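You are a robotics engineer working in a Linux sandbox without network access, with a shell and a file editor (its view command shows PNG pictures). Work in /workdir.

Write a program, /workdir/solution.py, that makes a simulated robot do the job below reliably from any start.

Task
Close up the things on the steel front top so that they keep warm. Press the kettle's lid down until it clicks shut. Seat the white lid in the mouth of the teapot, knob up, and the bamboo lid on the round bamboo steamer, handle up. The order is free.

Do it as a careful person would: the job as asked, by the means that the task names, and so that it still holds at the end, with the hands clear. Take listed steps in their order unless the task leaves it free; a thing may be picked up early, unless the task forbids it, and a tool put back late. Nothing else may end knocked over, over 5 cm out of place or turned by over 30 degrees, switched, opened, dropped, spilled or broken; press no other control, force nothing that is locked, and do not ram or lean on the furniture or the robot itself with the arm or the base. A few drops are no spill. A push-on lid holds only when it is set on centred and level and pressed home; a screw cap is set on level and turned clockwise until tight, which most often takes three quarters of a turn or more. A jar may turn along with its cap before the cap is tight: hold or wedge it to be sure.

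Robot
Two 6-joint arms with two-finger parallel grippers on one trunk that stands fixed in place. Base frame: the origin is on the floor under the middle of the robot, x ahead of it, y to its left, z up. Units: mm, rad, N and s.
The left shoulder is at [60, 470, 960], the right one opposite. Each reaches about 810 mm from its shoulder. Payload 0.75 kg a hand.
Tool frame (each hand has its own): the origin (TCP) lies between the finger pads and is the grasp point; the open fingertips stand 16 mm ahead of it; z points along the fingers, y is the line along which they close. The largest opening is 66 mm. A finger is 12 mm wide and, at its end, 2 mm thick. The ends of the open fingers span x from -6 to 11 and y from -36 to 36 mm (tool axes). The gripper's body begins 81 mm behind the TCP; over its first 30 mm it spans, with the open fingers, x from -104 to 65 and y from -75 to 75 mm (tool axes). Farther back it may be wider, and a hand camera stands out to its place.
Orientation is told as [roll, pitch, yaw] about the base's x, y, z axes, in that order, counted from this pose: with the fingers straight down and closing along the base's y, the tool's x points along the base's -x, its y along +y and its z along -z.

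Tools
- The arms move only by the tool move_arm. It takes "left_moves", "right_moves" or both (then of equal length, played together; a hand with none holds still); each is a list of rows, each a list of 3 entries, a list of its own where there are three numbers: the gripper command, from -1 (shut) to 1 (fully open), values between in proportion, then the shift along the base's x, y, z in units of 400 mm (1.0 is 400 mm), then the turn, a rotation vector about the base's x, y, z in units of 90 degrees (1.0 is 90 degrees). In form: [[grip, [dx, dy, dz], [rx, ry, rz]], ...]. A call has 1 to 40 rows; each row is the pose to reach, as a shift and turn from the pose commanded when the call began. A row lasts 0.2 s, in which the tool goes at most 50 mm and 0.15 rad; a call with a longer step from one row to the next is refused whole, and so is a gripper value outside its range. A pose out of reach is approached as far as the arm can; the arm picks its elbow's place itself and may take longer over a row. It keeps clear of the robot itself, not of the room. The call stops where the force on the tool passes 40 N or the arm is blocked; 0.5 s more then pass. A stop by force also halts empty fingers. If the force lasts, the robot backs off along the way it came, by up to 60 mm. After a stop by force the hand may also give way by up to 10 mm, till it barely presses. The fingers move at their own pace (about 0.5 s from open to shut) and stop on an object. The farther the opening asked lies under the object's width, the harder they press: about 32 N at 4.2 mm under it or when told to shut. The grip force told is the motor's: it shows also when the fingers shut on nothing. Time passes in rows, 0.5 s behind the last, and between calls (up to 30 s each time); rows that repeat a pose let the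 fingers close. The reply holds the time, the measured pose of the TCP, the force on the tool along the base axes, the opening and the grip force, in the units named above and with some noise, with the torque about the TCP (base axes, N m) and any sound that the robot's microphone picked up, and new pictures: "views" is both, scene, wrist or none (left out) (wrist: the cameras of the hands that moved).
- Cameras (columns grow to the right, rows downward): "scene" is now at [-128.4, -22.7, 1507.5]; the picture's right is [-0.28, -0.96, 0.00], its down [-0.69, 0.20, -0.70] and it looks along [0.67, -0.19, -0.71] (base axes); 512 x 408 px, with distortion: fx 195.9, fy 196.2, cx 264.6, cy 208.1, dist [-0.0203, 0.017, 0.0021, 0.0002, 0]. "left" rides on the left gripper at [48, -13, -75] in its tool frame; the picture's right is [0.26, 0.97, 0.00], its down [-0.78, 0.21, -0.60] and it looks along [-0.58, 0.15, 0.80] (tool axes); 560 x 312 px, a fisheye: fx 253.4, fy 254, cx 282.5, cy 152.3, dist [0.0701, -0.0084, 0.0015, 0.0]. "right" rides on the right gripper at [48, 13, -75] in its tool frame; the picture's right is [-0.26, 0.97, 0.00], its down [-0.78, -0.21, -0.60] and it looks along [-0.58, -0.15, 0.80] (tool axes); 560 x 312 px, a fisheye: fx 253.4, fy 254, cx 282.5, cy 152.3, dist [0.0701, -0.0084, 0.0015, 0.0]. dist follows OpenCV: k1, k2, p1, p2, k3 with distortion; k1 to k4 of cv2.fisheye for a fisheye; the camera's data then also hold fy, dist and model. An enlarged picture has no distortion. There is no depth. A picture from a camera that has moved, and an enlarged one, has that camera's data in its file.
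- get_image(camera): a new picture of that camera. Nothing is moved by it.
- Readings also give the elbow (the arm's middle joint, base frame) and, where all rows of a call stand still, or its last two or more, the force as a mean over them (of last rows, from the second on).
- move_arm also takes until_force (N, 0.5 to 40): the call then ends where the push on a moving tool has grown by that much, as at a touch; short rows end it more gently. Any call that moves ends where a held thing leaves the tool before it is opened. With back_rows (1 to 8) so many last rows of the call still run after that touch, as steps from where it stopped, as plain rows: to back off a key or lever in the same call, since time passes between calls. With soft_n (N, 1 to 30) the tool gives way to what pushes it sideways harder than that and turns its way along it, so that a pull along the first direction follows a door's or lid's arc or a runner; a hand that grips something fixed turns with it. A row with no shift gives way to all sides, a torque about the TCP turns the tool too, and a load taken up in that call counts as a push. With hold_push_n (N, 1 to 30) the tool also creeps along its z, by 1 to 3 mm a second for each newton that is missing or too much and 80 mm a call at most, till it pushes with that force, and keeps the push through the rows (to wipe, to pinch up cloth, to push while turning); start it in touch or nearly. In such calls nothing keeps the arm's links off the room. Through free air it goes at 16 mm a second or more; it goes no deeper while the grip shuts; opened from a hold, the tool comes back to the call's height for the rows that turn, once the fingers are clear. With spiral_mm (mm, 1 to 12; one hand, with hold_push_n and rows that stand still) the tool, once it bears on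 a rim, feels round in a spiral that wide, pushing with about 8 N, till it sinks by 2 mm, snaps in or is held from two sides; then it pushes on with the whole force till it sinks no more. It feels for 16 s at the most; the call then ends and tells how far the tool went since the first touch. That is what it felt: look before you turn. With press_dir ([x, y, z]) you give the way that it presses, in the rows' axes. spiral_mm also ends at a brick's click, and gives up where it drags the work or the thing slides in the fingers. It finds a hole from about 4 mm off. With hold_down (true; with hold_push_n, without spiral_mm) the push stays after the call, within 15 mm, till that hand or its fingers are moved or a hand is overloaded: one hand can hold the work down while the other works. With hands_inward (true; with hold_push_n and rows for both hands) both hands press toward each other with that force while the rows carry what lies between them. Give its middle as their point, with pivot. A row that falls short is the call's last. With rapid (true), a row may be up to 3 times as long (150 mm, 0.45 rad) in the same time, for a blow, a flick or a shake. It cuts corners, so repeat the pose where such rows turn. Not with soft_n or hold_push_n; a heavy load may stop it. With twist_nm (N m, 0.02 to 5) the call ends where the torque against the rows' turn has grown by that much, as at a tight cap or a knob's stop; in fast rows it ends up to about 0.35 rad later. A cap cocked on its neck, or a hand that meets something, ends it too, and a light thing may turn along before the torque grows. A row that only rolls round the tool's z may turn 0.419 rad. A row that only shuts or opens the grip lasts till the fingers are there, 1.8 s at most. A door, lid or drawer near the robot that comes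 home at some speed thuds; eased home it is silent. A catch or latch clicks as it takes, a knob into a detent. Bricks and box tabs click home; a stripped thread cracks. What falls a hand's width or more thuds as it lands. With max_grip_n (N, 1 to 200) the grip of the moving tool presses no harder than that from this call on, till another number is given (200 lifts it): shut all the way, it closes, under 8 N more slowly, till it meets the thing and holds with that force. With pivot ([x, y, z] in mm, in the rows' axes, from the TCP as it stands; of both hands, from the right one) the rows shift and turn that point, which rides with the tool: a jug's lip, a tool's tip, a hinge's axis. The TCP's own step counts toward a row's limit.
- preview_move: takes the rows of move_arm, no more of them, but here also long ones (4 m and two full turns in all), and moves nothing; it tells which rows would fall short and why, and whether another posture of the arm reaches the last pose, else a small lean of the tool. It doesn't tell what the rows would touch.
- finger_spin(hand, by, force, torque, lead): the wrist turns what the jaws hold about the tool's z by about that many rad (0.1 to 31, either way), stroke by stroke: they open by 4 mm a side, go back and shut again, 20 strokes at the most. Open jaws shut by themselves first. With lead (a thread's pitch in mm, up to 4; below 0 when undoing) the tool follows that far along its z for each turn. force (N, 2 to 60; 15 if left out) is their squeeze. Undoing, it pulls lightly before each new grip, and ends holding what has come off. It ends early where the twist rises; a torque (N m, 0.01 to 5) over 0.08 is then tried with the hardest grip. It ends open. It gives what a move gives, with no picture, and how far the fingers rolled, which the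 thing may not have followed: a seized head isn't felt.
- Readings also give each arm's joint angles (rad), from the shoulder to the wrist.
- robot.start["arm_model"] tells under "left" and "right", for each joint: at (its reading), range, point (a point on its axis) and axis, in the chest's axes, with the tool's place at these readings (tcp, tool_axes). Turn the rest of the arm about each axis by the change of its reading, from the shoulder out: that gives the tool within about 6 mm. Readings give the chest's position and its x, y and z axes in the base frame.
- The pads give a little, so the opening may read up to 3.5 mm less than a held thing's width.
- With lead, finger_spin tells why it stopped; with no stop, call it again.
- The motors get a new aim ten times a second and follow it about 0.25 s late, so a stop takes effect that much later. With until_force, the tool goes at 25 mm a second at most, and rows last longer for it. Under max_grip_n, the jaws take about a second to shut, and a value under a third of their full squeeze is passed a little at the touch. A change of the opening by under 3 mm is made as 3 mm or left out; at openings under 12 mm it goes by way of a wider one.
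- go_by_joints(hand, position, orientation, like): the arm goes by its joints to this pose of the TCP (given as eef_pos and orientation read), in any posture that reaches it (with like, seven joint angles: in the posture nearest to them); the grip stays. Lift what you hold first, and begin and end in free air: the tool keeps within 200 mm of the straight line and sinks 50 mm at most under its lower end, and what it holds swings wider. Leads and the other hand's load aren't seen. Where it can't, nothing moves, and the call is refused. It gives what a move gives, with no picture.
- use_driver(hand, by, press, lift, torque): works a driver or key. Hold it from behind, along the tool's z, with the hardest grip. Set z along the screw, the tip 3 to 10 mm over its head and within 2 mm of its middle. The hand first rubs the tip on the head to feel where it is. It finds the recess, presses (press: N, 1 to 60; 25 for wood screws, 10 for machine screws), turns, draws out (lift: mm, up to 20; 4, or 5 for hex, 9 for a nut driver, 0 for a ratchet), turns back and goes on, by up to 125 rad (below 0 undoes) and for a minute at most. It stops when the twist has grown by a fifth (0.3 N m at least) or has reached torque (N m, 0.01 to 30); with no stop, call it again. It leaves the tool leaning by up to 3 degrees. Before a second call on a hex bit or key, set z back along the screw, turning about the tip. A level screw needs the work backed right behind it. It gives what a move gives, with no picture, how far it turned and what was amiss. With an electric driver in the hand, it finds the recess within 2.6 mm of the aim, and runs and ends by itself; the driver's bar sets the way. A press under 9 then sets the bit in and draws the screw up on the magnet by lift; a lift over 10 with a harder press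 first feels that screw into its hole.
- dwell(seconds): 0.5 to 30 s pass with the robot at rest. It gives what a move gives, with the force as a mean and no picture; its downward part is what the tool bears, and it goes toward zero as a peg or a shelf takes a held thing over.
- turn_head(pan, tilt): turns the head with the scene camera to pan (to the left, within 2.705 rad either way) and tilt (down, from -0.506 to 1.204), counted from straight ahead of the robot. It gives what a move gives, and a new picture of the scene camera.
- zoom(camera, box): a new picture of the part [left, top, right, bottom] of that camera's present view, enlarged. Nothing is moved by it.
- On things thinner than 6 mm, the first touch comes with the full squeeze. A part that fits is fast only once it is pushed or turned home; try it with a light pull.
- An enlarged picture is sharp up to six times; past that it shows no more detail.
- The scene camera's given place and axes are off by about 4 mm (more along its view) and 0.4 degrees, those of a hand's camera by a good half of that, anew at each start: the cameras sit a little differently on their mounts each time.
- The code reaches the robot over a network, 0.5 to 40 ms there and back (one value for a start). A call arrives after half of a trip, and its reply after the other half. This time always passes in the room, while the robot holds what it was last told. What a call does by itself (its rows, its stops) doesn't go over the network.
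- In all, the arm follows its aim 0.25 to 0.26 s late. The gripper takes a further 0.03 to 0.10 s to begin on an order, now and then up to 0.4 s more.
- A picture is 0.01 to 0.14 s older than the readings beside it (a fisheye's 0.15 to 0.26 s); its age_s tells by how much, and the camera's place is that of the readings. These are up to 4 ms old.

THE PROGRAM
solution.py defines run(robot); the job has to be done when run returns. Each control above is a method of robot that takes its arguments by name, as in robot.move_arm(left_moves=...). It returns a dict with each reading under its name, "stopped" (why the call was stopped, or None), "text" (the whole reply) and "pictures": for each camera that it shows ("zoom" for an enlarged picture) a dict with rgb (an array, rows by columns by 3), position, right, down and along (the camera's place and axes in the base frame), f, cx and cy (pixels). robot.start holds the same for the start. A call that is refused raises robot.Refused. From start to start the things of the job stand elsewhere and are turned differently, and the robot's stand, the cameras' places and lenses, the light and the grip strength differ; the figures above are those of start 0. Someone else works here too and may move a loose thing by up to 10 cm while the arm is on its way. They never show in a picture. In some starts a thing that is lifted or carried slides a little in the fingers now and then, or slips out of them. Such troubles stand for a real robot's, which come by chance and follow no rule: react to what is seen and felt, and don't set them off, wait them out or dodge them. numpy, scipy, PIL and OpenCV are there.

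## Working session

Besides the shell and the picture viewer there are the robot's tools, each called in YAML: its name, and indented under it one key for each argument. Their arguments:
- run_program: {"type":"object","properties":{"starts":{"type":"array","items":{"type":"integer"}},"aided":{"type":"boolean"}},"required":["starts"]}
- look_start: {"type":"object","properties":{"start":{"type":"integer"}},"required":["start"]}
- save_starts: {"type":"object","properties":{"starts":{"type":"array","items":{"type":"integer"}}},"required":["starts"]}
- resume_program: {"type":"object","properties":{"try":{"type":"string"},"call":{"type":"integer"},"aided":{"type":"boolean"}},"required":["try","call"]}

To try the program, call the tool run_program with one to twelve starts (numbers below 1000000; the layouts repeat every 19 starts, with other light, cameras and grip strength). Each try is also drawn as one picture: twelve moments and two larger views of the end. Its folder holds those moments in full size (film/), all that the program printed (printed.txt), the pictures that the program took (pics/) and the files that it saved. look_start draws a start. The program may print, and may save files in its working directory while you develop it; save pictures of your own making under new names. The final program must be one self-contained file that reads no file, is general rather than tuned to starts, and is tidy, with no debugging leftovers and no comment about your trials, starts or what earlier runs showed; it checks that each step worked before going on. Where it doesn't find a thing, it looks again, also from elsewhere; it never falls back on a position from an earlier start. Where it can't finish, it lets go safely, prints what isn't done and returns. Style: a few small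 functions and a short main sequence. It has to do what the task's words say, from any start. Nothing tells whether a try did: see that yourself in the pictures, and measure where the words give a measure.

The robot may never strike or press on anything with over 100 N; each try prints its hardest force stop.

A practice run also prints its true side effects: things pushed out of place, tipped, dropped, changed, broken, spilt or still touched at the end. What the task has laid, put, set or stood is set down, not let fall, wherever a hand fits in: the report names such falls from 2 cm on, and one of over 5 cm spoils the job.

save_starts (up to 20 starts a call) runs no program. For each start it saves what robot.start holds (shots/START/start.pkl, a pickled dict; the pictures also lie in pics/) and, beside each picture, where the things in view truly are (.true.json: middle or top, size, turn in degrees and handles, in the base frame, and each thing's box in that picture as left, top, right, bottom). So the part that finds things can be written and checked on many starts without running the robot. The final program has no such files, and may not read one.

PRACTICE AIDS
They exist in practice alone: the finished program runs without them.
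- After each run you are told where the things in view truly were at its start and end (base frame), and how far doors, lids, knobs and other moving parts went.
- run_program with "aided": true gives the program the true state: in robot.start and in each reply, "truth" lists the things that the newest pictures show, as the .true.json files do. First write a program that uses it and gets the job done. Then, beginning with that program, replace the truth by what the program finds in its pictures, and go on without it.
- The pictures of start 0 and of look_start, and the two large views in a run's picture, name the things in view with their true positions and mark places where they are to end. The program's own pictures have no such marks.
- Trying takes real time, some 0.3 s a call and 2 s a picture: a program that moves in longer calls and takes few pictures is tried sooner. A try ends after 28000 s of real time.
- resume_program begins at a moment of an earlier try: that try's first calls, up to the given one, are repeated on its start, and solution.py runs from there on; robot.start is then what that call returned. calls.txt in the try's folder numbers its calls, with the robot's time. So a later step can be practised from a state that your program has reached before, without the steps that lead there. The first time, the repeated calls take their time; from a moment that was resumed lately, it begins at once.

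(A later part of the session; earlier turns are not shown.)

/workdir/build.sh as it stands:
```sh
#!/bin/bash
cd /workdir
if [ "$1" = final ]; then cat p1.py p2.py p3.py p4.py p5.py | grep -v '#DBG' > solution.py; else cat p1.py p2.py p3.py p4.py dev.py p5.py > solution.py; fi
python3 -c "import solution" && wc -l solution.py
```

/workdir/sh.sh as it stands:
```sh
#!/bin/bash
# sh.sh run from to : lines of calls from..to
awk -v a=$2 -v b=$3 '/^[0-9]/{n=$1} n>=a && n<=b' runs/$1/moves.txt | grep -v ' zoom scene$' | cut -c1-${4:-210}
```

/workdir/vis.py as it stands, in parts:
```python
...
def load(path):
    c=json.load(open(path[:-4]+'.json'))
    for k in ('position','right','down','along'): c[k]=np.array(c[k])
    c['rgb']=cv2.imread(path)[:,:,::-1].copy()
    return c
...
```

```bash
cd /workdir && ./sh.sh 016_start8 20 95 175
```

```text
20 move L n12 d[ 14.4 -1.7 -17.6] -> [315. 85. 854.4] [ 0 -45 -15] F[ 1 -2 4] w44.9
21 get_ left
   # c021 teapot lid [317.3  85.5 799.8] lean [-0.1  1.9] m0.84 off guess [ 0.1  1.2 -0.7]
   # miss [-0.2  2.7  0.8]
22 move L n11 d[-0.2 2.7 0.8] -> [315.1 88.1 855.1] [ 1 -45 -16] F[ 0 -2 6] w44.9
23 get_ left
   # c023 teapot lid [317.2  85.2 800. ] lean [-0.1  2. ] m0.88 off guess [-0.1 -0.3  0.2]
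   # miss [-0.4 -0.6  0.3]
24 move L n6 d[ 0. -0.4 -10.8] -> [315. 88. 844.7] [ 1 -45 -16] F[ 0 -2 6] w44.9
   # miss [-0.3 -0.9 -1.3]
25 move L n4 d[0. 0. 0.] -> [314.9 88. 844.5] [ 1 -45 -16] F[-2 8 5] w18.8
26 move [teapot lid [422, 93, 957]/2] L n21 d[ 96.2 -4.2 145.9] -> [411.4 83.1 985.8] [ 0 -45 -14] F[ 0 -2 5] w18.8
27 move [teapot lid [421, 93, 955]/2] R n26 d[ 12.6 473.2 -125.7] -> [ 298.3 -48.8 1022.4] [ 0 -42 58] F[-7 -8 -1] w66.0
28 get_ right
   # c028 teapot [413.1 117.2 815. ] lean [ 2.4 -0.7] m0.20 off guess [-0.4 34.  15. ]
29 zoom right
   # c029 teapot [433.3 106.4 828.9] lean [-6.7 -3.6] m0.20 off guess [ 20.2 -10.7  13.9]
30 move [teapot lid [421, 93, 954]/2] R n15 d[-85.3 -99.8 72. ] -> [ 215.9 -148.3 1099.6] [ 0 -44 57] F[1 0 8] w66.0
31 get_ right
   # c031 teapot [476.5 141.4 808.2] lean [2.2 0.9] m0.47 off guess [63.  58.2  8.2]
32 zoom right
   # c032 teapot [488.3 146.2 802.5] lean [-4.2  2.3] m0.45 off guess [11.8  4.8 -5.7]
33 move [teapot lid [495, 157, 963]/2] L n16 d[74.6 63.7 4.6] -> [485.9 148.5 992.7] [ 0 -45 -15] F[1 0 6] w18.8
34 move [teapot lid [495, 157, 962]/2] R n18 d[155. 168.9 -72.5] -> [ 371.3 19.3 1018.7] [ 0 -42 55] F[ -9 -16 -5] w66.0
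35 get_ right
   # c035 teapot [491.  138.9 794.2] lean [-1.1  3.7] m0.52 off guess [ 2.7 -7.3 -5.8]
36 zoom right
   # c036 teapot [493.8 138.2 799. ] lean [-4.   2.6] m0.63 off guess [ 2.8 -0.7  4.9]
37 zoom [teapot lid [495, 157, 961]/2] right
   # c037 teapot lid [475.2 144.2 946.2] lean [-0.2 -0.7] m0.36 off guess [-15.7   3.6   2.8]
   # c037 teapot lid [486.5 162.4 940.9] lean [-2.1  3.1] m0.68 off guess [-4.4 21.8 -2.5]
   # c037 teapot [493.9 138.  799.1] lean [-4.   2.6] m0.60 off guess [ 0.1 -0.2  0. ]
   # off [ 2.7 18.  32.4] lean [-0.5  2.  -0.1] TRUE [ 5. 17. 32.] tilt 2
38 move [teapot lid [494, 140, 947]/0] L n14 d[ -2.9 -18.9 -14.3] -> [482.9 129.7 976.3] [ 1 -47 -16] F[ 1 -1 6] w18.8
39 zoom right
   # c039 teapot lid [489.3 143.5 928.6] lean [-4.   2.5] m0.67 off guess [ 4.5 -0.4  4.1]
   # c039 teapot [494.2 138.  799.3] lean [-4.   2.6] m0.65 off guess [ 0.4 -0.   0.2]
   # off [ 4.2 -0.3 19. ] lean [0. 0. 0.] TRUE [ 4.  0. 18.] tilt 0
40 move [teapot lid [491, 139, 947]/1] L n12 d[-4.1 0.2 -1.8] -> [479.9 129.2 975.3] [ 1 -47 -16] F[ 1 -1 5] w18.8
41 zoom right
   # c041 teapot lid [486.4 143.  927.7] lean [-3.9  2.4] m0.68 off guess [ 0.1 -0.1  0. ]
   # c041 teapot [494.2 138.  799.4] lean [-4.1  2.6] m0.63 off guess [ 0.  -0.1  0.1]
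   # off [ 1.3 -0.8 18.1] lean [0.2 0.2 0. ] TRUE [ 1. -1. 18.] tilt 1
42 move [teapot lid [491, 139, 929]/1] L n11 d[ -0. -0. -22.1] -> [479.2 128.8 957.6] [ 1 -47 -15] F[ 1 -1 7] w18.8
43 zoom right
   # c043 teapot lid [488.3 142.3 910.6] lean [-4.1  3. ] m0.50 off guess [ 2.6 -0.2  0.7]
   # c043 teapot lid [488.7 142.7 910.4] lean [-4.1  2.9] m0.50 off guess [3.  0.2 0.4]
   # c043 teapot [494.3 138.  799.3] lean [-4.   2.6] m0.63 off guess [ 0.1  0.1 -0.1]
   # off [ 2.2 -0.3  0.8] lean [-0.3 -0.1 -0. ] TRUE [ 1. -1.  0.] tilt 1
44 move [teapot lid [493, 138, 929]/0] [teapot [490, 143, 859]/0] L n8 d[0. 0. 0.] -> [480.5 127.7 956.6] [ 1 -49 -16] F[-3 -1 15] w18.8 hold_push_n=12 press_dir=[0, 0, -1]
45 move [teapot lid [492, 139, 929]/0] L n4 d[0. 0. 0.] -> [480.4 127.8 956.8] [ 1 -49 -16] F[ 1 -3 0] w39.6
46 move L n16 d[-18.1 4.7 41.5] -> [461. 132.9 983.1] [ 1 -47 -16] F[0 1 4] w39.6
47 zoom right
   # c047 teapot lid [488.9 141.9 910.2] lean [-3.5  3.1] m0.76 off guess [ 0.2 -0.8 -0.2]
   # c047 teapot [494.  137.8 799.8] lean [-3.9  2.6] m0.64 off guess [-0.4 -0.3  0.5]
   # off [ 2.6 -0.9  0.1] lean [-0.5  0.5 -0.1] TRUE [2. 0. 0.] tilt 0
48 move R n15 d[ 0. 0. 91.3] -> [ 371.5 22.2 1113.3] [ 0 -43 55] F[-2 -4 0] w66.0
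49 move R n30 d[ -81.5 -542.2 36.7] -> [ 291.3 -520.3 1152. ] [ 0 -9 0] F[ 8 -3 10] w66.0
   # RESULT True
50 move L n16 d[-41. 0. 126.9] -> [ 421.4 132.8 1102.4] [ 2 -46 -17] F[ 7 -8 4] w39.6
51 move L n24 d[-131.4 387.2 47.6] -> [ 291.3 522. 1158.1] [ -1 -10 1] F[ 8 4 10] w39.6
52 turn pan=-0.1 tilt=0.8
   # c053 bamboo steamer [410.6 -85.7 794.8] lean [ 0.  -0.4] m0.70 off guess [ 5.6 -0.7 -5.2]
   # c054 steamer lid [ 417.  -390.1  794.6] lean [ 0.1 -0. ] m0.98 off guess [ 2.  -5.1 -5.4]
   # turned 56 4.2 1.37
55 move R n19 d[ 91.6 88.7 -112. ] -> [ 377.8 -430.8 1037.9] [ 1 -20 56] F[-12 -1 -5] w66.0
56 move R n15 d[ 5.1 -0.8 -109. ] -> [ 384.9 -432.9 933.2] [ 0 -20 56] F[-1 -1 5] w66.0
57 get_ right
   # c057 steamer lid [ 413.9 -394.   799.1] lean [-1.3  1.3] m0.77 off guess [ 1.2 -7.  -0.9]
   # miss [ 28.1  41.  -64.3]
58 move R n13 d[ 22.9 33.6 -46.5] -> [ 408.1 -397.6 886.7] [ 0 -20 56] F[-1 -2 4] w44.9
59 get_ right
   # c059 steamer lid [ 416.6 -395.3  800.3] lean [-1.5  1. ] m0.63 off guess [ 2.8 -1.2  1.2]
   # miss [  7.4   4.2 -16.7]
60 move R n10 d[ 7.4 4.2 -16.7] -> [ 417. -395.8 870.4] [ 0 -20 56] F[ 1 -2 5] w44.9
61 get_ right
   # c061 steamer lid [ 416.9 -394.9  800.1] lean [-1.4  1. ] m0.61 off guess [ 0.2  0.4 -0.2]
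   # miss [-1.1  2.8 -0.6]
62 move R n10 d[-1.1 2.8 -0.6] -> [ 414.7 -393.9 870.4] [ 0 -20 56] F[ 2 -2 5] w44.9
63 get_ right
   # c063 steamer lid [ 416.6 -394.8  800.1] lean [-1.4  1.1] m0.59 off guess [-0.3  0.   0. ]
   # miss [ 0.9  0.9 -0.5]
64 move R n6 d[ 0.3 -0.2 -11.5] -> [ 416. -392.6 858.4] [ 0 -20 56] F[ 3 -1 7] w44.9
   # miss [-0.1 -0.6 -0.5]
65 move R n4 d[0. 0. 0.] -> [ 416.3 -392.4 857.8] [ 0 -20 56] F[ 4 -2 9] w7.3
66 move [steamer lid [454, -165, 923]/1] R n26 d[ 40.7 227.9 99. ] -> [ 454.9 -165.5 954.8] [ 0 -20 48] F[ 0 -2 3] w7.3
67 move [steamer lid [453, -165, 921]/0] L n26 d[ -3.7 -488.2 -134.2] -> [ 283.4 32.8 1024.8] [ 0 -44 -58] F[-1 1 5] w65.7
68 get_ left
   # c068 bamboo steamer [ 477.7 -157.   780.5] lean [ 6.4 -2. ] m0.28 off guess [ 21.3   8.1 -19.5]
69 zoom left
   # c069 bamboo steamer [ 499.5 -145.5  788.9] lean [10.2 -1.4] m0.16 off guess [21.8 11.5  8.4]
70 move [steamer lid [453, -165, 920]/0] L n15 d[-82.6 103.2 66.5] -> [ 203.9 137.8 1091.7] [ 0 -43 -58] F[1 2 5] w65.7
71 get_ left
   # c071 bamboo steamer [ 410.6 -102.6  814.8] lean [-1.1  1.3] m0.58 off guess [-45.8  62.6  14.8]
72 zoom left
   # c072 bamboo steamer [ 412.7 -103.2  815.4] lean [-1.1  1.7] m0.64 off guess [ 2.1 -0.6  0.6]
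73 move [steamer lid [413, -103, 923]/1] R n15 d[-41.6 63. 2. ] -> [ 413.8 -104.1 954.9] [ 0 -20 48] F[1 0 3] w7.3
74 move [steamer lid [412, -103, 922]/1] L n12 d[ 41.1 -40.6 -67.8] -> [ 244.2 95.8 1023.5] [ 0 -43 -59] F[0 1 5] w65.7
75 get_ left
   # c075 bamboo steamer [ 407.6 -102.9  812.7] lean [-1.2  1.7] m0.66 off guess [-5.1  0.3 12.7]
76 zoom left
   # c076 bamboo steamer [ 408.5 -102.7  812.4] lean [-1.1  1.7] m0.73 off guess [ 0.9  0.2 -0.3]
77 zoom [steamer lid [412, -104, 921]/1] left
   # c077 steamer lid [ 408.6 -113.3  908.2] lean [-1.3  1.5] m0.70 off guess [ 0.6 -8.8 -1.6]
   # c077 bamboo steamer [ 408.6 -102.7  812.5] lean [-1.1  1.7] m0.71 off guess [0.1 0.  0.1]
   # off [  1.8 -13.4  31.8] lean [ 0.2 -0.3  0. ] TRUE [  2. -14.  32.] tilt 1
78 move [steamer lid [412, -89, 909]/1] R n14 d[ -1.5 12.9 -15.8] -> [413.1 -89.3 940.5] [ 0 -20 48] F[4 2 5] w7.3
79 zoom left
   # c079 steamer lid [409.1 -98.7 895.4] lean [-1.7  1.4] m0.67 off guess [ 1.2 -0.2  1.6]
   # c079 bamboo steamer [ 408.4 -102.6  812.8] lean [-1.2  1.8] m0.71 off guess [-0.3  0.1  0.3]
   # off [ 2.5  1.4 19.2] lean [ 0.4 -0.5  0. ] TRUE [ 2.  1. 20.] tilt 1
80 move [steamer lid [409, -92, 905]/1] R n12 d[-2.4 -1.5 -2.7] -> [410.1 -92.4 936.8] [ 0 -20 48] F[5 3 6] w7.3
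81 zoom left
   # c081 steamer lid [ 406.2 -101.7  891.7] lean [-1.4  1. ] m0.72 off guess [ 0.1  0.  -0. ]
   # c081 bamboo steamer [ 408.3 -102.6  812.9] lean [-1.2  1.8] m0.71 off guess [-0.   0.1  0.1]
   # off [-0.5 -1.7 15.3] lean [ 0.8 -0.2  0. ] TRUE [-1. -2. 16.] tilt 1
82 move [steamer lid [409, -91, 889]/0] R n10 d[ -0. -0. -19.3] -> [410.4 -90.9 920.8] [ 0 -20 48] F[3 3 9] w7.3
83 zoom left
   # c083 steamer lid [406.1 -99.4 876.2] lean [-1.   2.2] m0.77 off guess [-0.4  0.8  0.5]
   # c083 bamboo steamer [ 408.6 -102.2  812.9] lean [-1.3  1.9] m0.65 off guess [0.3 0.4 0.1]
   # off [-1.1  0.7 -0.1] lean [-0.3  0.3 -0. ] TRUE [-1. -1.  0.] tilt 0
84 move [steamer lid [411, -89, 889]/0] [bamboo steamer [411, -89, 836]/0] R n8 d[0. 0. 0.] -> [412.4 -88.9 920.5] [ 0 -21 48] F[ 2 2 15] w7.3 hold_push_n=12 press_dir=[0, 0, 
85 move [steamer lid [414, -91, 889]/0] [bamboo steamer [411, -90, 836]/0] R n4 d[0. 0. 0.] -> [407.7 -84.1 921.2] [ 0 -22 48] F[ 1 5 12] w39.6
86 move [steamer lid [414, -92, 889]/0] R n16 d[-6. -7. 48.2] -> [405.3 -98.8 960.2] [ 0 -20 48] F[3 2 6] w40.3
87 zoom left
   # c087 steamer lid [ 410.2 -101.1  876. ] lean [-1.3  2.1] m0.82 off guess [ 4.1 -1.7 -0.2]
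   # c087 bamboo steamer [ 410.  -102.5  813. ] lean [-1.3  1.8] m0.69 off guess [ 1.4 -0.4  0. ]
   # off [ 1.6 -0.6 -0.5] lean [-0.3 -0.  -0. ] TRUE [ 3. -2.  0.] tilt 0
88 move L n12 d[ 0. 0. 86.5] -> [ 244.4 96.7 1111.5] [ 0 -43 -59] F[1 1 7] w65.7
89 move L n24 d[ 45.6 423.3 38.5] -> [ 290.7 519.1 1146. ] [-1 -9 0] F[8 3 9] w65.7
   # RESULT True
90 move R n16 d[ 0. 0. 149.8] -> [ 404.6 -95.5 1106.6] [ 0 -20 48] F[6 6 8] w40.3
91 move R n26 d[-114.6 -424.5 43.4] -> [ 293.6 -522.3 1151.4] [ 0 -10 0] F[ 8 -4 10] w40.3
```

View /workdir/runs/016_start8/film.png

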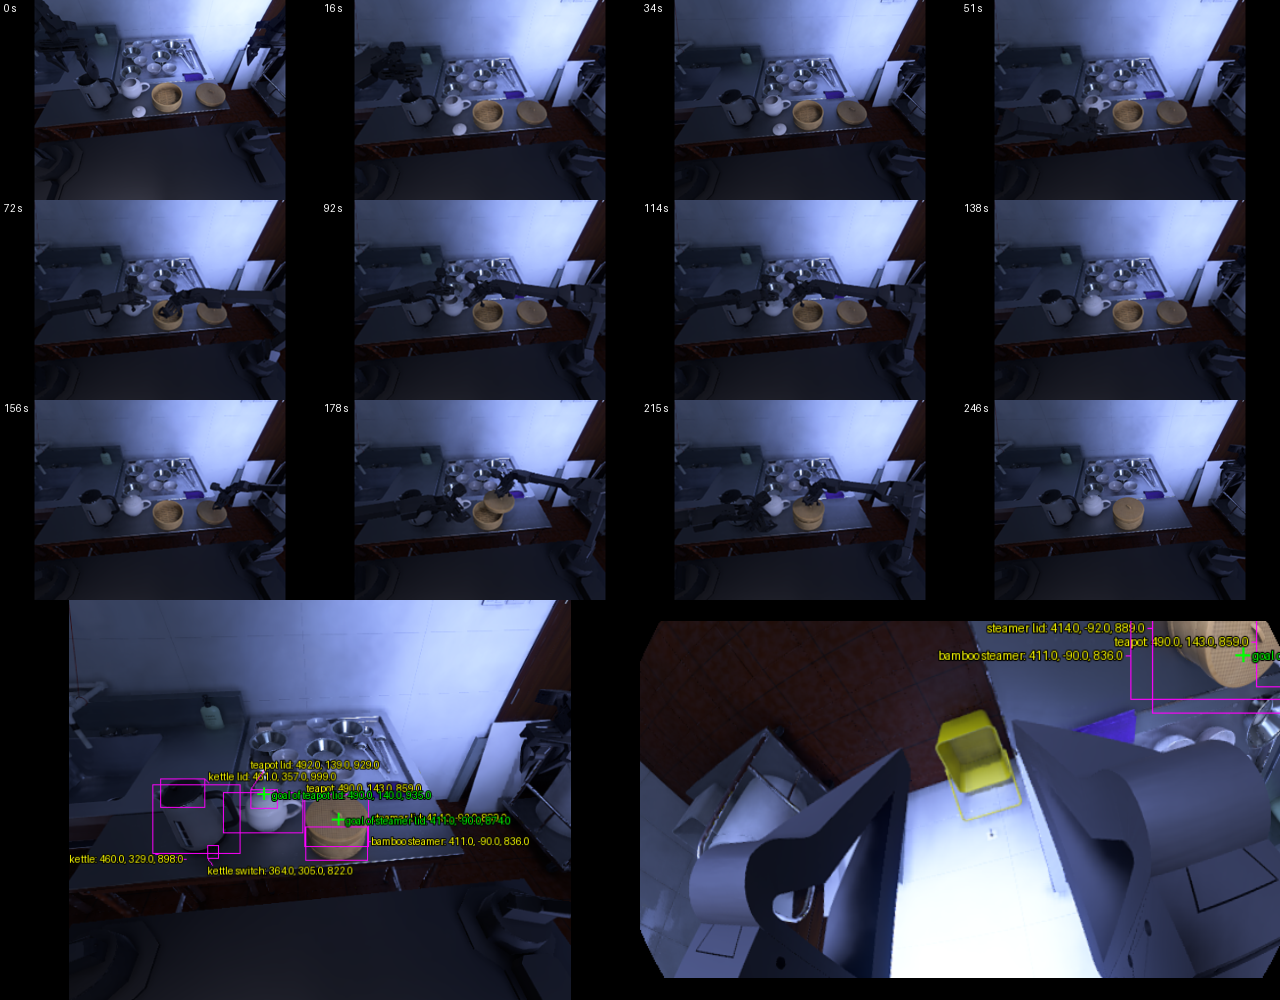

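```bash
cd /workdir && ls runs/016_start8 | grep -v '^c[0-9]' ; ls runs/016_start8/film | tail -4; python3 - <<'E'
import cv2
im=cv2.imread('runs/016_start8/film.png')[740:890,60:580]
cv2.imwrite('m.png',cv2.resize(im,None,fx=2.5,fy=2.5,interpolation=cv2.INTER_CUBIC))
E
python3 -c "
import json
for t in json.load(open('shots/8/pics/000_scene.true.json'))['things']: print(t)"
```

```text
calls.txt
film
film.png
fits.pkl
log.pkl
moves.txt
pics
printed.txt
solution.py
08_156s.png
09_178s.png
10_215s.png
11_246s.png
{'name': 'kettle lid', 'centre': [461.0, 307.0, 1056.0], 'handles': [[460.0, 286.0, 1076.0]], 'moves': 'turns', 'axis': [1.0, 0.0, 0.0], 'pivot': [460.0, 298.0, 999.0], 'now': 81.8, 'shut_open': [0.0, 82.0], 'box': [105, 118, 133, 164]}
{'name': 'teapot lid', 'centre': [331.0, 98.0, 820.0], 'size': [86.0, 86.0, 40.0], 'yaw': 79.0, 'tilt': 0, 'foot_top_z': [800.0, 840.0], 'handles': [[331.0, 98.0, 836.0]], 'box': [199, 216, 227, 240]}
{'name': 'teapot', 'centre': [490.0, 144.0, 859.0], 'size': [253.0, 140.0, 119.0], 'yaw': -90.0, 'tilt': 0, 'foot_top_z': [800.0, 919.0], 'handles': [[490.0, 23.0, 868.0]], 'box': [153, 158, 235, 202]}
{'name': 'steamer lid', 'centre': [416.0, -394.0, 826.0], 'size': [200.0, 200.0, 51.0], 'yaw': 52.0, 'tilt': 0, 'foot_top_z': [800.0, 851.0], 'handles': [[416.0, -394.0, 850.0]], 'box': [328, 169, 389, 217]}
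{'name': 'bamboo steamer', 'centre': [410.0, -90.0, 836.0], 'size': [200.0, 200.0, 71.0], 'yaw': -90.0, 'tilt': 0, 'foot_top_z': [800.0, 871.0], 'box': [239, 168, 302, 229]}
{'name': 'kettle', 'centre': [460.0, 329.0, 898.0], 'size': [219.0, 156.0, 196.0], 'yaw': -90.0, 'tilt': 0, 'foot_top_z': [800.0, 996.0], 'handles': [[460.0, 235.0, 913.0]], 'box': [78, 148, 172, 223]}
{'name': 'kettle switch', 'centre': [363.0, 305.0, 822.0], 'handles': [[359.0, 302.0, 826.0]], 'moves': 'turns', 'axis': [0.5, -0.87, 0.0], 'pivot': [397.0, 324.0, 822.0], 'now': 0.0, 'shut_open': [0.0, 14.0], 'box': [140, 215, 151, 228]}
```

View /workdir/m.png

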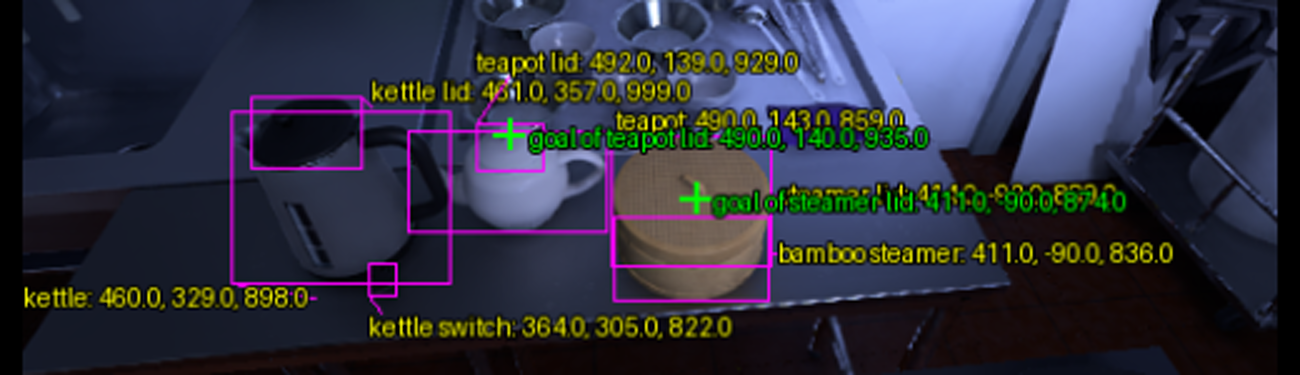

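```bash
cd /workdir && sed -i "s/^WRONGS={.*/WRONGS={}/" dev.py && ./build.sh final && grep -n -E "DBG|NOTE|SHOW|FAKE|TRUE|WRONG|truth" solution.py; awk 'length>120' solution.py; python3 -m pyflakes solution.py 2>&1 | head
```

```text
650 solution.py
        points, tangents = thing.outline(self.eye, max(thing.shape.radius / 15, 2) if parts.get('body', True) else 2, **parts)
python3.13: No module named pyflakes
```

run_program:
  starts: [100,101,102,103,104,105,106,107,108,109,110,111]

```text
start 100: the program ran to its end; ended at 227 s after 86 calls; force stops 0; side effects: none; picture: runs/017_start100/film.png
truly, at the start (base frame, mm): kettle lid middle [511.0, 207.0, 1056.0], turned to 81.8 degrees (shut 0.0, open 82.0); teapot lid middle [389.0, -9.0, 820.0], turned 99.0 degrees; teapot middle [540.0, 44.0, 859.0], turned -90.0 degrees; steamer lid middle [459.0, -414.0, 826.0], turned 6.0 degrees; bamboo steamer middle [460.0, -190.0, 836.0], turned -90.0 degrees
truly, at the end (base frame, mm): kettle lid middle [511.0, 257.0, 999.0], turned to -0.0 degrees (shut 0.0, open 82.0); teapot lid middle [541.0, 40.0, 929.0], turned 89.0 degrees; teapot middle [541.0, 42.0, 859.0], turned -89.0 degrees; steamer lid middle [464.0, -192.0, 889.0], turned 37.0 degrees; bamboo steamer middle [462.0, -191.0, 836.0], turned -90.0 degrees
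truly, parts that move: kettle lid turns from 0 (shut) to 82 (open) degrees: 81.8 at the start, -0 to 81.8 on the way, -0 at the end; kettle switch turns from 0 (shut) to 14 (open) degrees: 0 at the start, 0 to 0 on the way, 0 at the end

start 101: the program ran to its end; ended at 190 s after 71 calls; force stops 0; side effects: none; picture: runs/017_start101/film.png
truly, at the start (base frame, mm): kettle lid middle [561.0, 307.0, 1056.0], turned to 81.8 degrees (shut 0.0, open 82.0); teapot lid middle [452.0, 95.0, 820.0], turned -177.0 degrees; teapot middle [590.0, 144.0, 859.0], turned -90.0 degrees; steamer lid middle [495.0, -344.0, 826.0], turned 19.0 degrees; bamboo steamer middle [510.0, -90.0, 836.0], turned -90.0 degrees
truly, at the end (base frame, mm): kettle lid middle [561.0, 357.0, 999.0], turned to -0.0 degrees (shut 0.0, open 82.0); teapot lid middle [593.0, 139.0, 929.0], turned -178.0 degrees; teapot middle [590.0, 143.0, 859.0], turned -89.0 degrees; steamer lid middle [508.0, -84.0, 889.0], turned 41.0 degrees; bamboo steamer middle [509.0, -87.0, 836.0], turned -90.0 degrees; kettle switch middle [463.0, 305.0, 822.0], turned to 0.0 degrees (shut 0.0, open 14.0); kettle middle [560.0, 329.0, 898.0], turned -90.0 degrees
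truly, parts that move: kettle lid turns from 0 (shut) to 82 (open) degrees: 81.8 at the start, -0 to 81.8 on the way, -0 at the end; kettle switch turns from 0 (shut) to 14 (open) degrees: 0 at the start, 0 to 0 on the way, 0 at the end

start 102: the program ran to its end; ended at 213 s after 80 calls; force stops 0; side effects: none; picture: runs/017_start102/film.png
truly, at the start (base frame, mm): kettle lid middle [511.0, 257.0, 1056.0], turned to 81.8 degrees (shut 0.0, open 82.0); teapot lid middle [412.0, 66.0, 820.0], turned 179.0 degrees; teapot middle [540.0, 94.0, 859.0], turned -90.0 degrees; steamer lid middle [475.0, -449.0, 826.0], turned -159.0 degrees; bamboo steamer middle [460.0, -140.0, 836.0], turned -90.0 degrees
truly, at the end (base frame, mm): kettle lid middle [511.0, 308.0, 999.0], turned to -0.0 degrees (shut 0.0, open 82.0); teapot lid middle [541.0, 87.0, 929.0], turned 179.0 degrees; teapot middle [540.0, 93.0, 859.0], turned -90.0 degrees; steamer lid middle [465.0, -143.0, 889.0], turned -145.0 degrees; bamboo steamer middle [462.0, -141.0, 836.0], turned -90.0 degrees; kettle middle [510.0, 280.0, 898.0], turned -91.0 degrees; kettle switch middle [413.0, 258.0, 822.0], turned to 0.0 degrees (shut 0.0, open 14.0)
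truly, parts that move: kettle lid turns from 0 (shut) to 82 (open) degrees: 81.8 at the start, -0 to 81.8 on the way, -0 at the end; kettle switch turns from 0 (shut) to 14 (open) degrees: 0 at the start, 0 to 0 on the way, 0 at the end

start 103: the program ran to its end; ended at 195 s after 75 calls; force stops 0; side effects: none; picture: runs/017_start103/film.png
truly, at the start (base frame, mm): kettle lid middle [461.0, 307.0, 1056.0], turned to 81.8 degrees (shut 0.0, open 82.0); teapot lid middle [331.0, 98.0, 820.0], turned 79.0 degrees; teapot middle [490.0, 144.0, 859.0], turned -90.0 degrees; steamer lid middle [416.0, -394.0, 826.0], turned 52.0 degrees; bamboo steamer middle [410.0, -90.0, 836.0], turned -90.0 degrees; kettle middle [460.0, 329.0, 898.0], turned -90.0 degrees; kettle switch middle [363.0, 305.0, 822.0], turned to 0.0 degrees (shut 0.0, open 14.0)
truly, at the end (base frame, mm): kettle lid middle [461.0, 357.0, 999.0], turned to -0.0 degrees (shut 0.0, open 82.0); teapot lid middle [493.0, 140.0, 929.0], turned 79.0 degrees; teapot middle [490.0, 143.0, 859.0], turned -90.0 degrees; steamer lid middle [415.0, -92.0, 889.0], turned 40.0 degrees; bamboo steamer middle [412.0, -91.0, 836.0], turned -90.0 degrees; kettle middle [460.0, 329.0, 898.0], turned -90.0 degrees; kettle switch middle [364.0, 305.0, 822.0], turned to 0.0 degrees (shut 0.0, open 14.0)
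truly, parts that move: kettle lid turns from 0 (shut) to 82 (open) degrees: 81.8 at the start, -0 to 81.8 on the way, -0 at the end; kettle switch turns from 0 (shut) to 14 (open) degrees: 0 at the start, 0 to 0 on the way, 0 at the end

start 104: the program ran to its end; ended at 222 s after 87 calls; force stops 0; side effects: none; picture: runs/017_start104/film.png
truly, at the start (base frame, mm): kettle lid middle [461.0, 307.0, 1056.0], turned to 81.8 degrees (shut 0.0, open 82.0); teapot lid middle [337.0, 148.0, 820.0], turned 121.0 degrees; teapot middle [490.0, 144.0, 859.0], turned -90.0 degrees; steamer lid middle [437.0, -321.0, 826.0], turned 83.0 degrees; bamboo steamer middle [410.0, -90.0, 836.0], turned -90.0 degrees; kettle switch middle [363.0, 305.0, 822.0], turned to 0.0 degrees (shut 0.0, open 14.0); kettle middle [460.0, 329.0, 898.0], turned -90.0 degrees
truly, at the end (base frame, mm): kettle lid middle [461.0, 357.0, 999.0], turned to -0.0 degrees (shut 0.0, open 82.0); teapot lid middle [490.0, 139.0, 929.0], turned 115.0 degrees; teapot middle [490.0, 143.0, 859.0], turned -90.0 degrees; steamer lid middle [406.0, -86.0, 889.0], turned 49.0 degrees; bamboo steamer middle [408.0, -88.0, 836.0], turned -90.0 degrees; kettle middle [460.0, 329.0, 898.0], turned -90.0 degrees; kettle switch middle [363.0, 305.0, 822.0], turned to 0.0 degrees (shut 0.0, open 14.0)
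truly, parts that move: kettle lid turns from 0 (shut) to 82 (open) degrees: 81.8 at the start, -0 to 81.8 on the way, -0 at the end; kettle switch turns from 0 (shut) to 14 (open) degrees: 0 at the start, 0 to 0 on the way, 0 at the end

start 105: the program ran to its end; ended at 243 s after 91 calls; force stops 0; side effects: none; picture: runs/017_start105/film.png
truly, at the start (base frame, mm): kettle lid middle [561.0, 207.0, 1056.0], turned to 81.8 degrees (shut 0.0, open 82.0); teapot lid middle [470.0, 100.0, 820.0], turned -90.0 degrees; teapot middle [590.0, 44.0, 859.0], turned -90.0 degrees; steamer lid middle [494.0, -458.0, 826.0], turned -113.0 degrees; bamboo steamer middle [510.0, -190.0, 836.0], turned -90.0 degrees
truly, at the end (base frame, mm): kettle lid middle [561.0, 257.0, 999.0], turned to -0.0 degrees (shut 0.0, open 82.0); teapot lid middle [593.0, 38.0, 929.0], turned -88.0 degrees; teapot middle [590.0, 43.0, 859.0], turned -90.0 degrees; steamer lid middle [513.0, -190.0, 889.0], turned -151.0 degrees; bamboo steamer middle [511.0, -190.0, 836.0], turned -90.0 degrees
truly, parts that move: kettle lid turns from 0 (shut) to 82 (open) degrees: 81.8 at the start, -0 to 81.8 on the way, -0 at the end; kettle switch turns from 0 (shut) to 14 (open) degrees: 0 at the start, 0 to 0 on the way, 0 at the end

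start 106: the program ran to its end; ended at 262 s after 100 calls; force stops 0; side effects: none; picture: runs/017_start106/film.png
truly, at the start (base frame, mm): kettle lid middle [511.0, 257.0, 1056.0], turned to 81.8 degrees (shut 0.0, open 82.0); teapot lid middle [395.0, 70.0, 820.0], turned -92.0 degrees; teapot middle [540.0, 94.0, 859.0], turned -90.0 degrees; steamer lid middle [423.0, -398.0, 826.0], turned 96.0 degrees; bamboo steamer middle [460.0, -140.0, 836.0], turned -90.0 degrees
truly, at the end (base frame, mm): kettle lid middle [512.0, 306.0, 999.0], turned to -0.0 degrees (shut 0.0, open 82.0); teapot lid middle [542.0, 90.0, 929.0], turned -92.0 degrees; teapot middle [540.0, 93.0, 859.0], turned -90.0 degrees; steamer lid middle [462.0, -137.0, 889.0], turned 37.0 degrees; bamboo steamer middle [461.0, -139.0, 836.0], turned -90.0 degrees; kettle middle [511.0, 278.0, 898.0], turned -90.0 degrees; kettle switch middle [414.0, 255.0, 822.0], turned to 0.0 degrees (shut 0.0, open 14.0)
truly, parts that move: kettle lid turns from 0 (shut) to 82 (open) degrees: 81.8 at the start, -0 to 81.8 on the way, -0 at the end; kettle switch turns from 0 (shut) to 14 (open) degrees: 0 at the start, 0 to 0 on the way, 0 at the end

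start 107: the program ran to its end; ended at 222 s after 86 calls; force stops 0; side effects: none; picture: runs/017_start107/film.png
truly, at the start (base frame, mm): kettle lid middle [511.0, 257.0, 1056.0], turned to 81.8 degrees (shut 0.0, open 82.0); teapot lid middle [420.0, 150.0, 820.0], turned -90.0 degrees; teapot middle [540.0, 94.0, 859.0], turned -90.0 degrees; steamer lid middle [500.0, -415.0, 826.0], turned 94.0 degrees; bamboo steamer middle [444.0, -179.0, 836.0], turned 79.0 degrees
truly, at the end (base frame, mm): kettle lid middle [511.0, 307.0, 999.0], turned to -0.0 degrees (shut 0.0, open 82.0); teapot lid middle [541.0, 86.0, 929.0], turned -90.0 degrees; teapot middle [540.0, 93.0, 859.0], turned -90.0 degrees; steamer lid middle [446.0, -178.0, 889.0], turned 30.0 degrees; bamboo steamer middle [445.0, -178.0, 836.0], turned 79.0 degrees; kettle middle [510.0, 279.0, 898.0], turned -90.0 degrees; kettle switch middle [413.0, 255.0, 822.0], turned to 0.0 degrees (shut 0.0, open 14.0)
truly, parts that move: kettle lid turns from 0 (shut) to 82 (open) degrees: 81.8 at the start, -0 to 81.8 on the way, -0 at the end; kettle switch turns from 0 (shut) to 14 (open) degrees: 0 at the start, 0 to 0 on the way, 0 at the end

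start 108: the program ran to its end; ended at 462 s after 271 calls; force stops 0; side effects: teapot lid on the floor; teapot lid was dropped, not set down; picture: runs/017_start108/film.png
truly, at the start (base frame, mm): kettle lid middle [511.0, 307.0, 1056.0], turned to 81.8 degrees (shut 0.0, open 82.0); teapot lid middle [420.0, 200.0, 820.0], turned -90.0 degrees; teapot middle [540.0, 144.0, 859.0], turned -90.0 degrees; steamer lid middle [452.0, -380.0, 826.0], turned 22.0 degrees; bamboo steamer middle [427.0, -112.0, 836.0], turned -174.0 degrees
truly, at the end (base frame, mm): kettle lid middle [511.0, 357.0, 999.0], turned to -0.0 degrees (shut 0.0, open 82.0); teapot lid middle [207.0, 219.0, 22.0], turned 174.0 degrees; teapot middle [540.0, 144.0, 859.0], turned -90.0 degrees; steamer lid middle [427.0, -109.0, 889.0], turned 45.0 degrees; bamboo steamer middle [427.0, -112.0, 836.0], turned -173.0 degrees; kettle middle [510.0, 329.0, 898.0], turned -90.0 degrees; kettle switch middle [414.0, 305.0, 822.0], turned to 0.0 degrees (shut 0.0, open 14.0)
truly, parts that move: kettle lid turns from 0 (shut) to 82 (open) degrees: 81.8 at the start, -0 to 81.8 on the way, -0 at the end; kettle switch turns from 0 (shut) to 14 (open) degrees: 0 at the start, 0 to 0 on the way, 0 at the end
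Not done: the teapot's lid

start 109: the program ran to its end; ended at 226 s after 87 calls; force stops 0; side effects: none; picture: runs/017_start109/film.png
truly, at the start (base frame, mm): kettle lid middle [461.0, 307.0, 1056.0], turned to 81.8 degrees (shut 0.0, open 82.0); teapot lid middle [355.0, 156.0, 820.0], turned 177.0 degrees; teapot middle [490.0, 144.0, 859.0], turned -90.0 degrees; steamer lid middle [445.0, -369.0, 826.0], turned 170.0 degrees; bamboo steamer middle [396.0, -136.0, 836.0], turned -87.0 degrees
truly, at the end (base frame, mm): kettle lid middle [461.0, 357.0, 999.0], turned to -0.0 degrees (shut 0.0, open 82.0); teapot lid middle [492.0, 140.0, 929.0], turned -172.0 degrees; teapot middle [490.0, 144.0, 859.0], turned -90.0 degrees; steamer lid middle [397.0, -129.0, 889.0], turned -130.0 degrees; bamboo steamer middle [396.0, -132.0, 836.0], turned -87.0 degrees; kettle middle [460.0, 329.0, 898.0], turned -90.0 degrees; kettle switch middle [364.0, 305.0, 822.0], turned to 0.0 degrees (shut 0.0, open 14.0)
truly, parts that move: kettle lid turns from 0 (shut) to 82 (open) degrees: 81.8 at the start, -0 to 81.8 on the way, -0 at the end; kettle switch turns from 0 (shut) to 14 (open) degrees: 0 at the start, 0 to 0 on the way, 0 at the end

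start 110: the program ran to its end; ended at 215 s after 82 calls; force stops 0; side effects: none; picture: runs/017_start110/film.png
truly, at the start (base frame, mm): kettle lid middle [461.0, 307.0, 1056.0], turned to 81.8 degrees (shut 0.0, open 82.0); teapot lid middle [351.0, 110.0, 820.0], turned 176.0 degrees; teapot middle [490.0, 144.0, 859.0], turned -90.0 degrees; steamer lid middle [439.0, -340.0, 826.0], turned -88.0 degrees; bamboo steamer middle [410.0, -90.0, 836.0], turned -90.0 degrees
truly, at the end (base frame, mm): kettle lid middle [461.0, 357.0, 999.0], turned to -0.0 degrees (shut 0.0, open 82.0); teapot lid middle [492.0, 140.0, 929.0], turned 177.0 degrees; teapot middle [491.0, 142.0, 859.0], turned -89.0 degrees; steamer lid middle [417.0, -91.0, 889.0], turned -135.0 degrees; bamboo steamer middle [414.0, -92.0, 836.0], turned -90.0 degrees; kettle middle [460.0, 329.0, 898.0], turned -90.0 degrees; kettle switch middle [364.0, 305.0, 822.0], turned to 0.0 degrees (shut 0.0, open 14.0)
truly, parts that move: kettle lid turns from 0 (shut) to 82 (open) degrees: 81.8 at the start, -0 to 81.8 on the way, -0 at the end; kettle switch turns from 0 (shut) to 14 (open) degrees: 0 at the start, 0 to 0 on the way, 0 at the end

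start 111: the program ran to its end; ended at 657 s after 258 calls; force stops 0; side effects: none; picture: runs/017_start111/film.png
truly, at the start (base frame, mm): kettle lid middle [511.0, 257.0, 1056.0], turned to 81.8 degrees (shut 0.0, open 82.0); teapot lid middle [400.0, 98.0, 820.0], turned -175.0 degrees; teapot middle [540.0, 94.0, 859.0], turned -90.0 degrees; steamer lid middle [497.0, -445.0, 826.0], turned 2.0 degrees; bamboo steamer middle [460.0, -140.0, 836.0], turned -90.0 degrees; kettle switch middle [413.0, 255.0, 822.0], turned to 0.0 degrees (shut 0.0, open 14.0); kettle middle [510.0, 279.0, 898.0], turned -90.0 degrees
truly, at the end (base frame, mm): kettle lid middle [511.0, 307.0, 999.0], turned to -0.0 degrees (shut 0.0, open 82.0); teapot lid middle [538.0, 89.0, 929.0], turned -179.0 degrees; teapot middle [540.0, 93.0, 859.0], turned -90.0 degrees; steamer lid middle [463.0, -138.0, 889.0], turned 39.0 degrees; bamboo steamer middle [461.0, -140.0, 836.0], turned -90.0 degrees; kettle middle [510.0, 279.0, 898.0], turned -90.0 degrees; kettle switch middle [414.0, 255.0, 822.0], turned to 0.0 degrees (shut 0.0, open 14.0)
truly, parts that move: kettle lid turns from 0 (shut) to 82 (open) degrees: 81.8 at the start, -0 to 81.8 on the way, -0 at the end; kettle switch turns from 0 (shut) to 14 (open) degrees: 0 at the start, 0 to 0 on the way, 0 at the end
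```

```bash
cd /workdir; ls runs/017_start108 runs/017_start108/pics | head -50; head -60 runs/017_start108/calls.txt | cut -c1-260
```

```text
runs/017_start108:
calls.txt
film
film.png
pics
printed.txt
solution.py

runs/017_start108/pics:
000_left.json
000_left.png
000_right.json
000_right.png
000_scene.json
000_scene.png
004_scene.json
004_scene.png
005_zoom.json
005_zoom.png
009_zoom.json
009_zoom.png
016_scene.json
016_scene.png
017_zoom.json
017_zoom.png
018_zoom.json
018_zoom.png
022_left.json
022_left.png
025_left.json
025_left.png
027_left.json
027_left.png
036_scene.json
036_scene.png
037_zoom.json
037_zoom.png
038_zoom.json
038_zoom.png
039_zoom.json
039_zoom.png
040_zoom.json
040_zoom.png
041_zoom.json
041_zoom.png
042_zoom.json
042_zoom.png
043_zoom.json
043_zoom.png
044_scene.json
1 4.0 s move_arm
2 6.7 s move_arm
3 7.8 s turn_head
4 10.0 s zoom
5 15.3 s move_arm
6 18.6 s move_arm
7 18.6 s zoom
8 22.7 s move_arm
9 25.2 s move_arm
10 28.1 s move_arm
11 32.0 s move_arm
12 33.0 s turn_head
13 34.8 s zoom
14 35.9 s zoom
15 40.6 s move_arm
16 44.6 s move_arm
17 44.6 s get_image
18 48.6 s move_arm
19 48.6 s get_image
20 52.3 s move_arm
21 52.3 s get_image
22 54.7 s move_arm
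23 56.2 s move_arm
24 60.2 s move_arm
25 63.9 s move_arm
26 69.1 s move_arm
27 70.1 s turn_head
28 71.4 s zoom
29 72.6 s zoom
30 72.8 s zoom
31 73.0 s zoom
32 73.1 s zoom
33 73.3 s zoom
34 74.4 s zoom
35 75.8 s turn_head
36 77.4 s zoom
37 78.6 s zoom
38 78.7 s zoom
39 78.9 s zoom
40 79.1 s zoom
41 79.3 s zoom
42 80.4 s zoom
43 85.5 s move_arm
44 88.4 s move_arm
45 88.4 s get_image
46 92.8 s move_arm
47 92.8 s get_image
48 96.4 s move_arm
49 96.4 s get_image
50 98.8 s move_arm
51 100.3 s move_arm
52 102.7 s move_arm
53 107.0 s move_arm
54 112.3 s move_arm
55 113.5 s turn_head
56 114.9 s zoom
57 116.0 s zoom
58 116.2 s zoom
59 116.3 s zoom
60 116.4 s zoom
```

View /workdir/runs/017_start108/film.png

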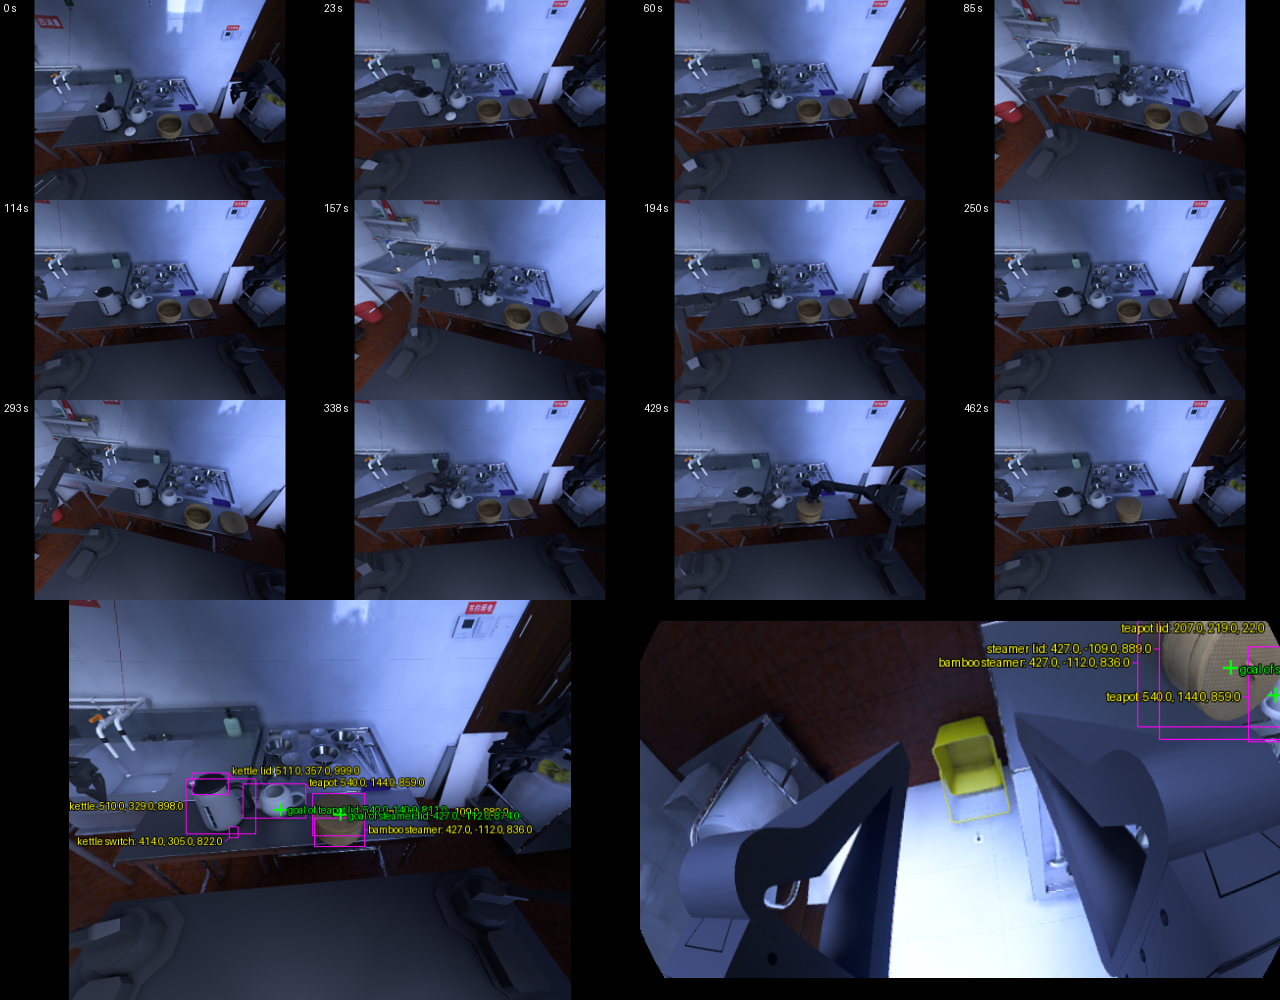

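```bash
cd /workdir && cp solution.py old/final_017.py && ./build.sh
```

```text
719 solution.py
```

run_program:
  starts: [108,111]
  aided: true

```text
start 108: the program ran to its end; ended at 368 s after 154 calls; force stops 1, the hardest at 40 N; side effects: none; picture: runs/018_start108/film.png
truly, at the start (base frame, mm): kettle lid middle [511.0, 307.0, 1056.0], turned to 81.8 degrees (shut 0.0, open 82.0); teapot lid middle [420.0, 200.0, 820.0], turned -90.0 degrees; teapot middle [540.0, 144.0, 859.0], turned -90.0 degrees; steamer lid middle [452.0, -380.0, 826.0], turned 22.0 degrees; bamboo steamer middle [427.0, -112.0, 836.0], turned -174.0 degrees
truly, at the end (base frame, mm): kettle lid middle [511.0, 357.0, 999.0], turned to -0.0 degrees (shut 0.0, open 82.0); teapot lid middle [539.0, 137.0, 929.0], turned -90.0 degrees; teapot middle [540.0, 143.0, 859.0], turned -90.0 degrees; steamer lid middle [425.0, -105.0, 889.0], turned 45.0 degrees; bamboo steamer middle [426.0, -108.0, 836.0], turned -174.0 degrees; kettle middle [510.0, 329.0, 898.0], turned -90.0 degrees; kettle switch middle [414.0, 305.0, 822.0], turned to 0.0 degrees (shut 0.0, open 14.0)
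truly, parts that move: kettle lid turns from 0 (shut) to 82 (open) degrees: 81.8 at the start, -0 to 81.8 on the way, -0 at the end; kettle switch turns from 0 (shut) to 14 (open) degrees: 0 at the start, 0 to 0 on the way, 0 at the end
True
False
True
False
True

start 111: the program ran to its end; ended at 658 s after 263 calls; force stops 0; side effects: teapot lid was dropped, not set down; picture: runs/018_start111/film.png
truly, at the start (base frame, mm): kettle lid middle [511.0, 257.0, 1056.0], turned to 81.8 degrees (shut 0.0, open 82.0); teapot lid middle [400.0, 98.0, 820.0], turned -175.0 degrees; teapot middle [540.0, 94.0, 859.0], turned -90.0 degrees; steamer lid middle [497.0, -445.0, 826.0], turned 2.0 degrees; bamboo steamer middle [460.0, -140.0, 836.0], turned -90.0 degrees; kettle switch middle [413.0, 255.0, 822.0], turned to 0.0 degrees (shut 0.0, open 14.0); kettle middle [510.0, 279.0, 898.0], turned -90.0 degrees
truly, at the end (base frame, mm): 
truly, parts that move: kettle lid turns from 0 (shut) to 82 (open) degrees: 81.8 at the start, -0 to 81.8 on the way, -0 at the end; kettle switch turns from 0 (shut) to 14 (open) degrees: 0 at the start, 0 to 0 on the way, 0 at the end
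True
False
False
False
False
False
False
False
False
False
False
Not done: the teapot's lid
True
```

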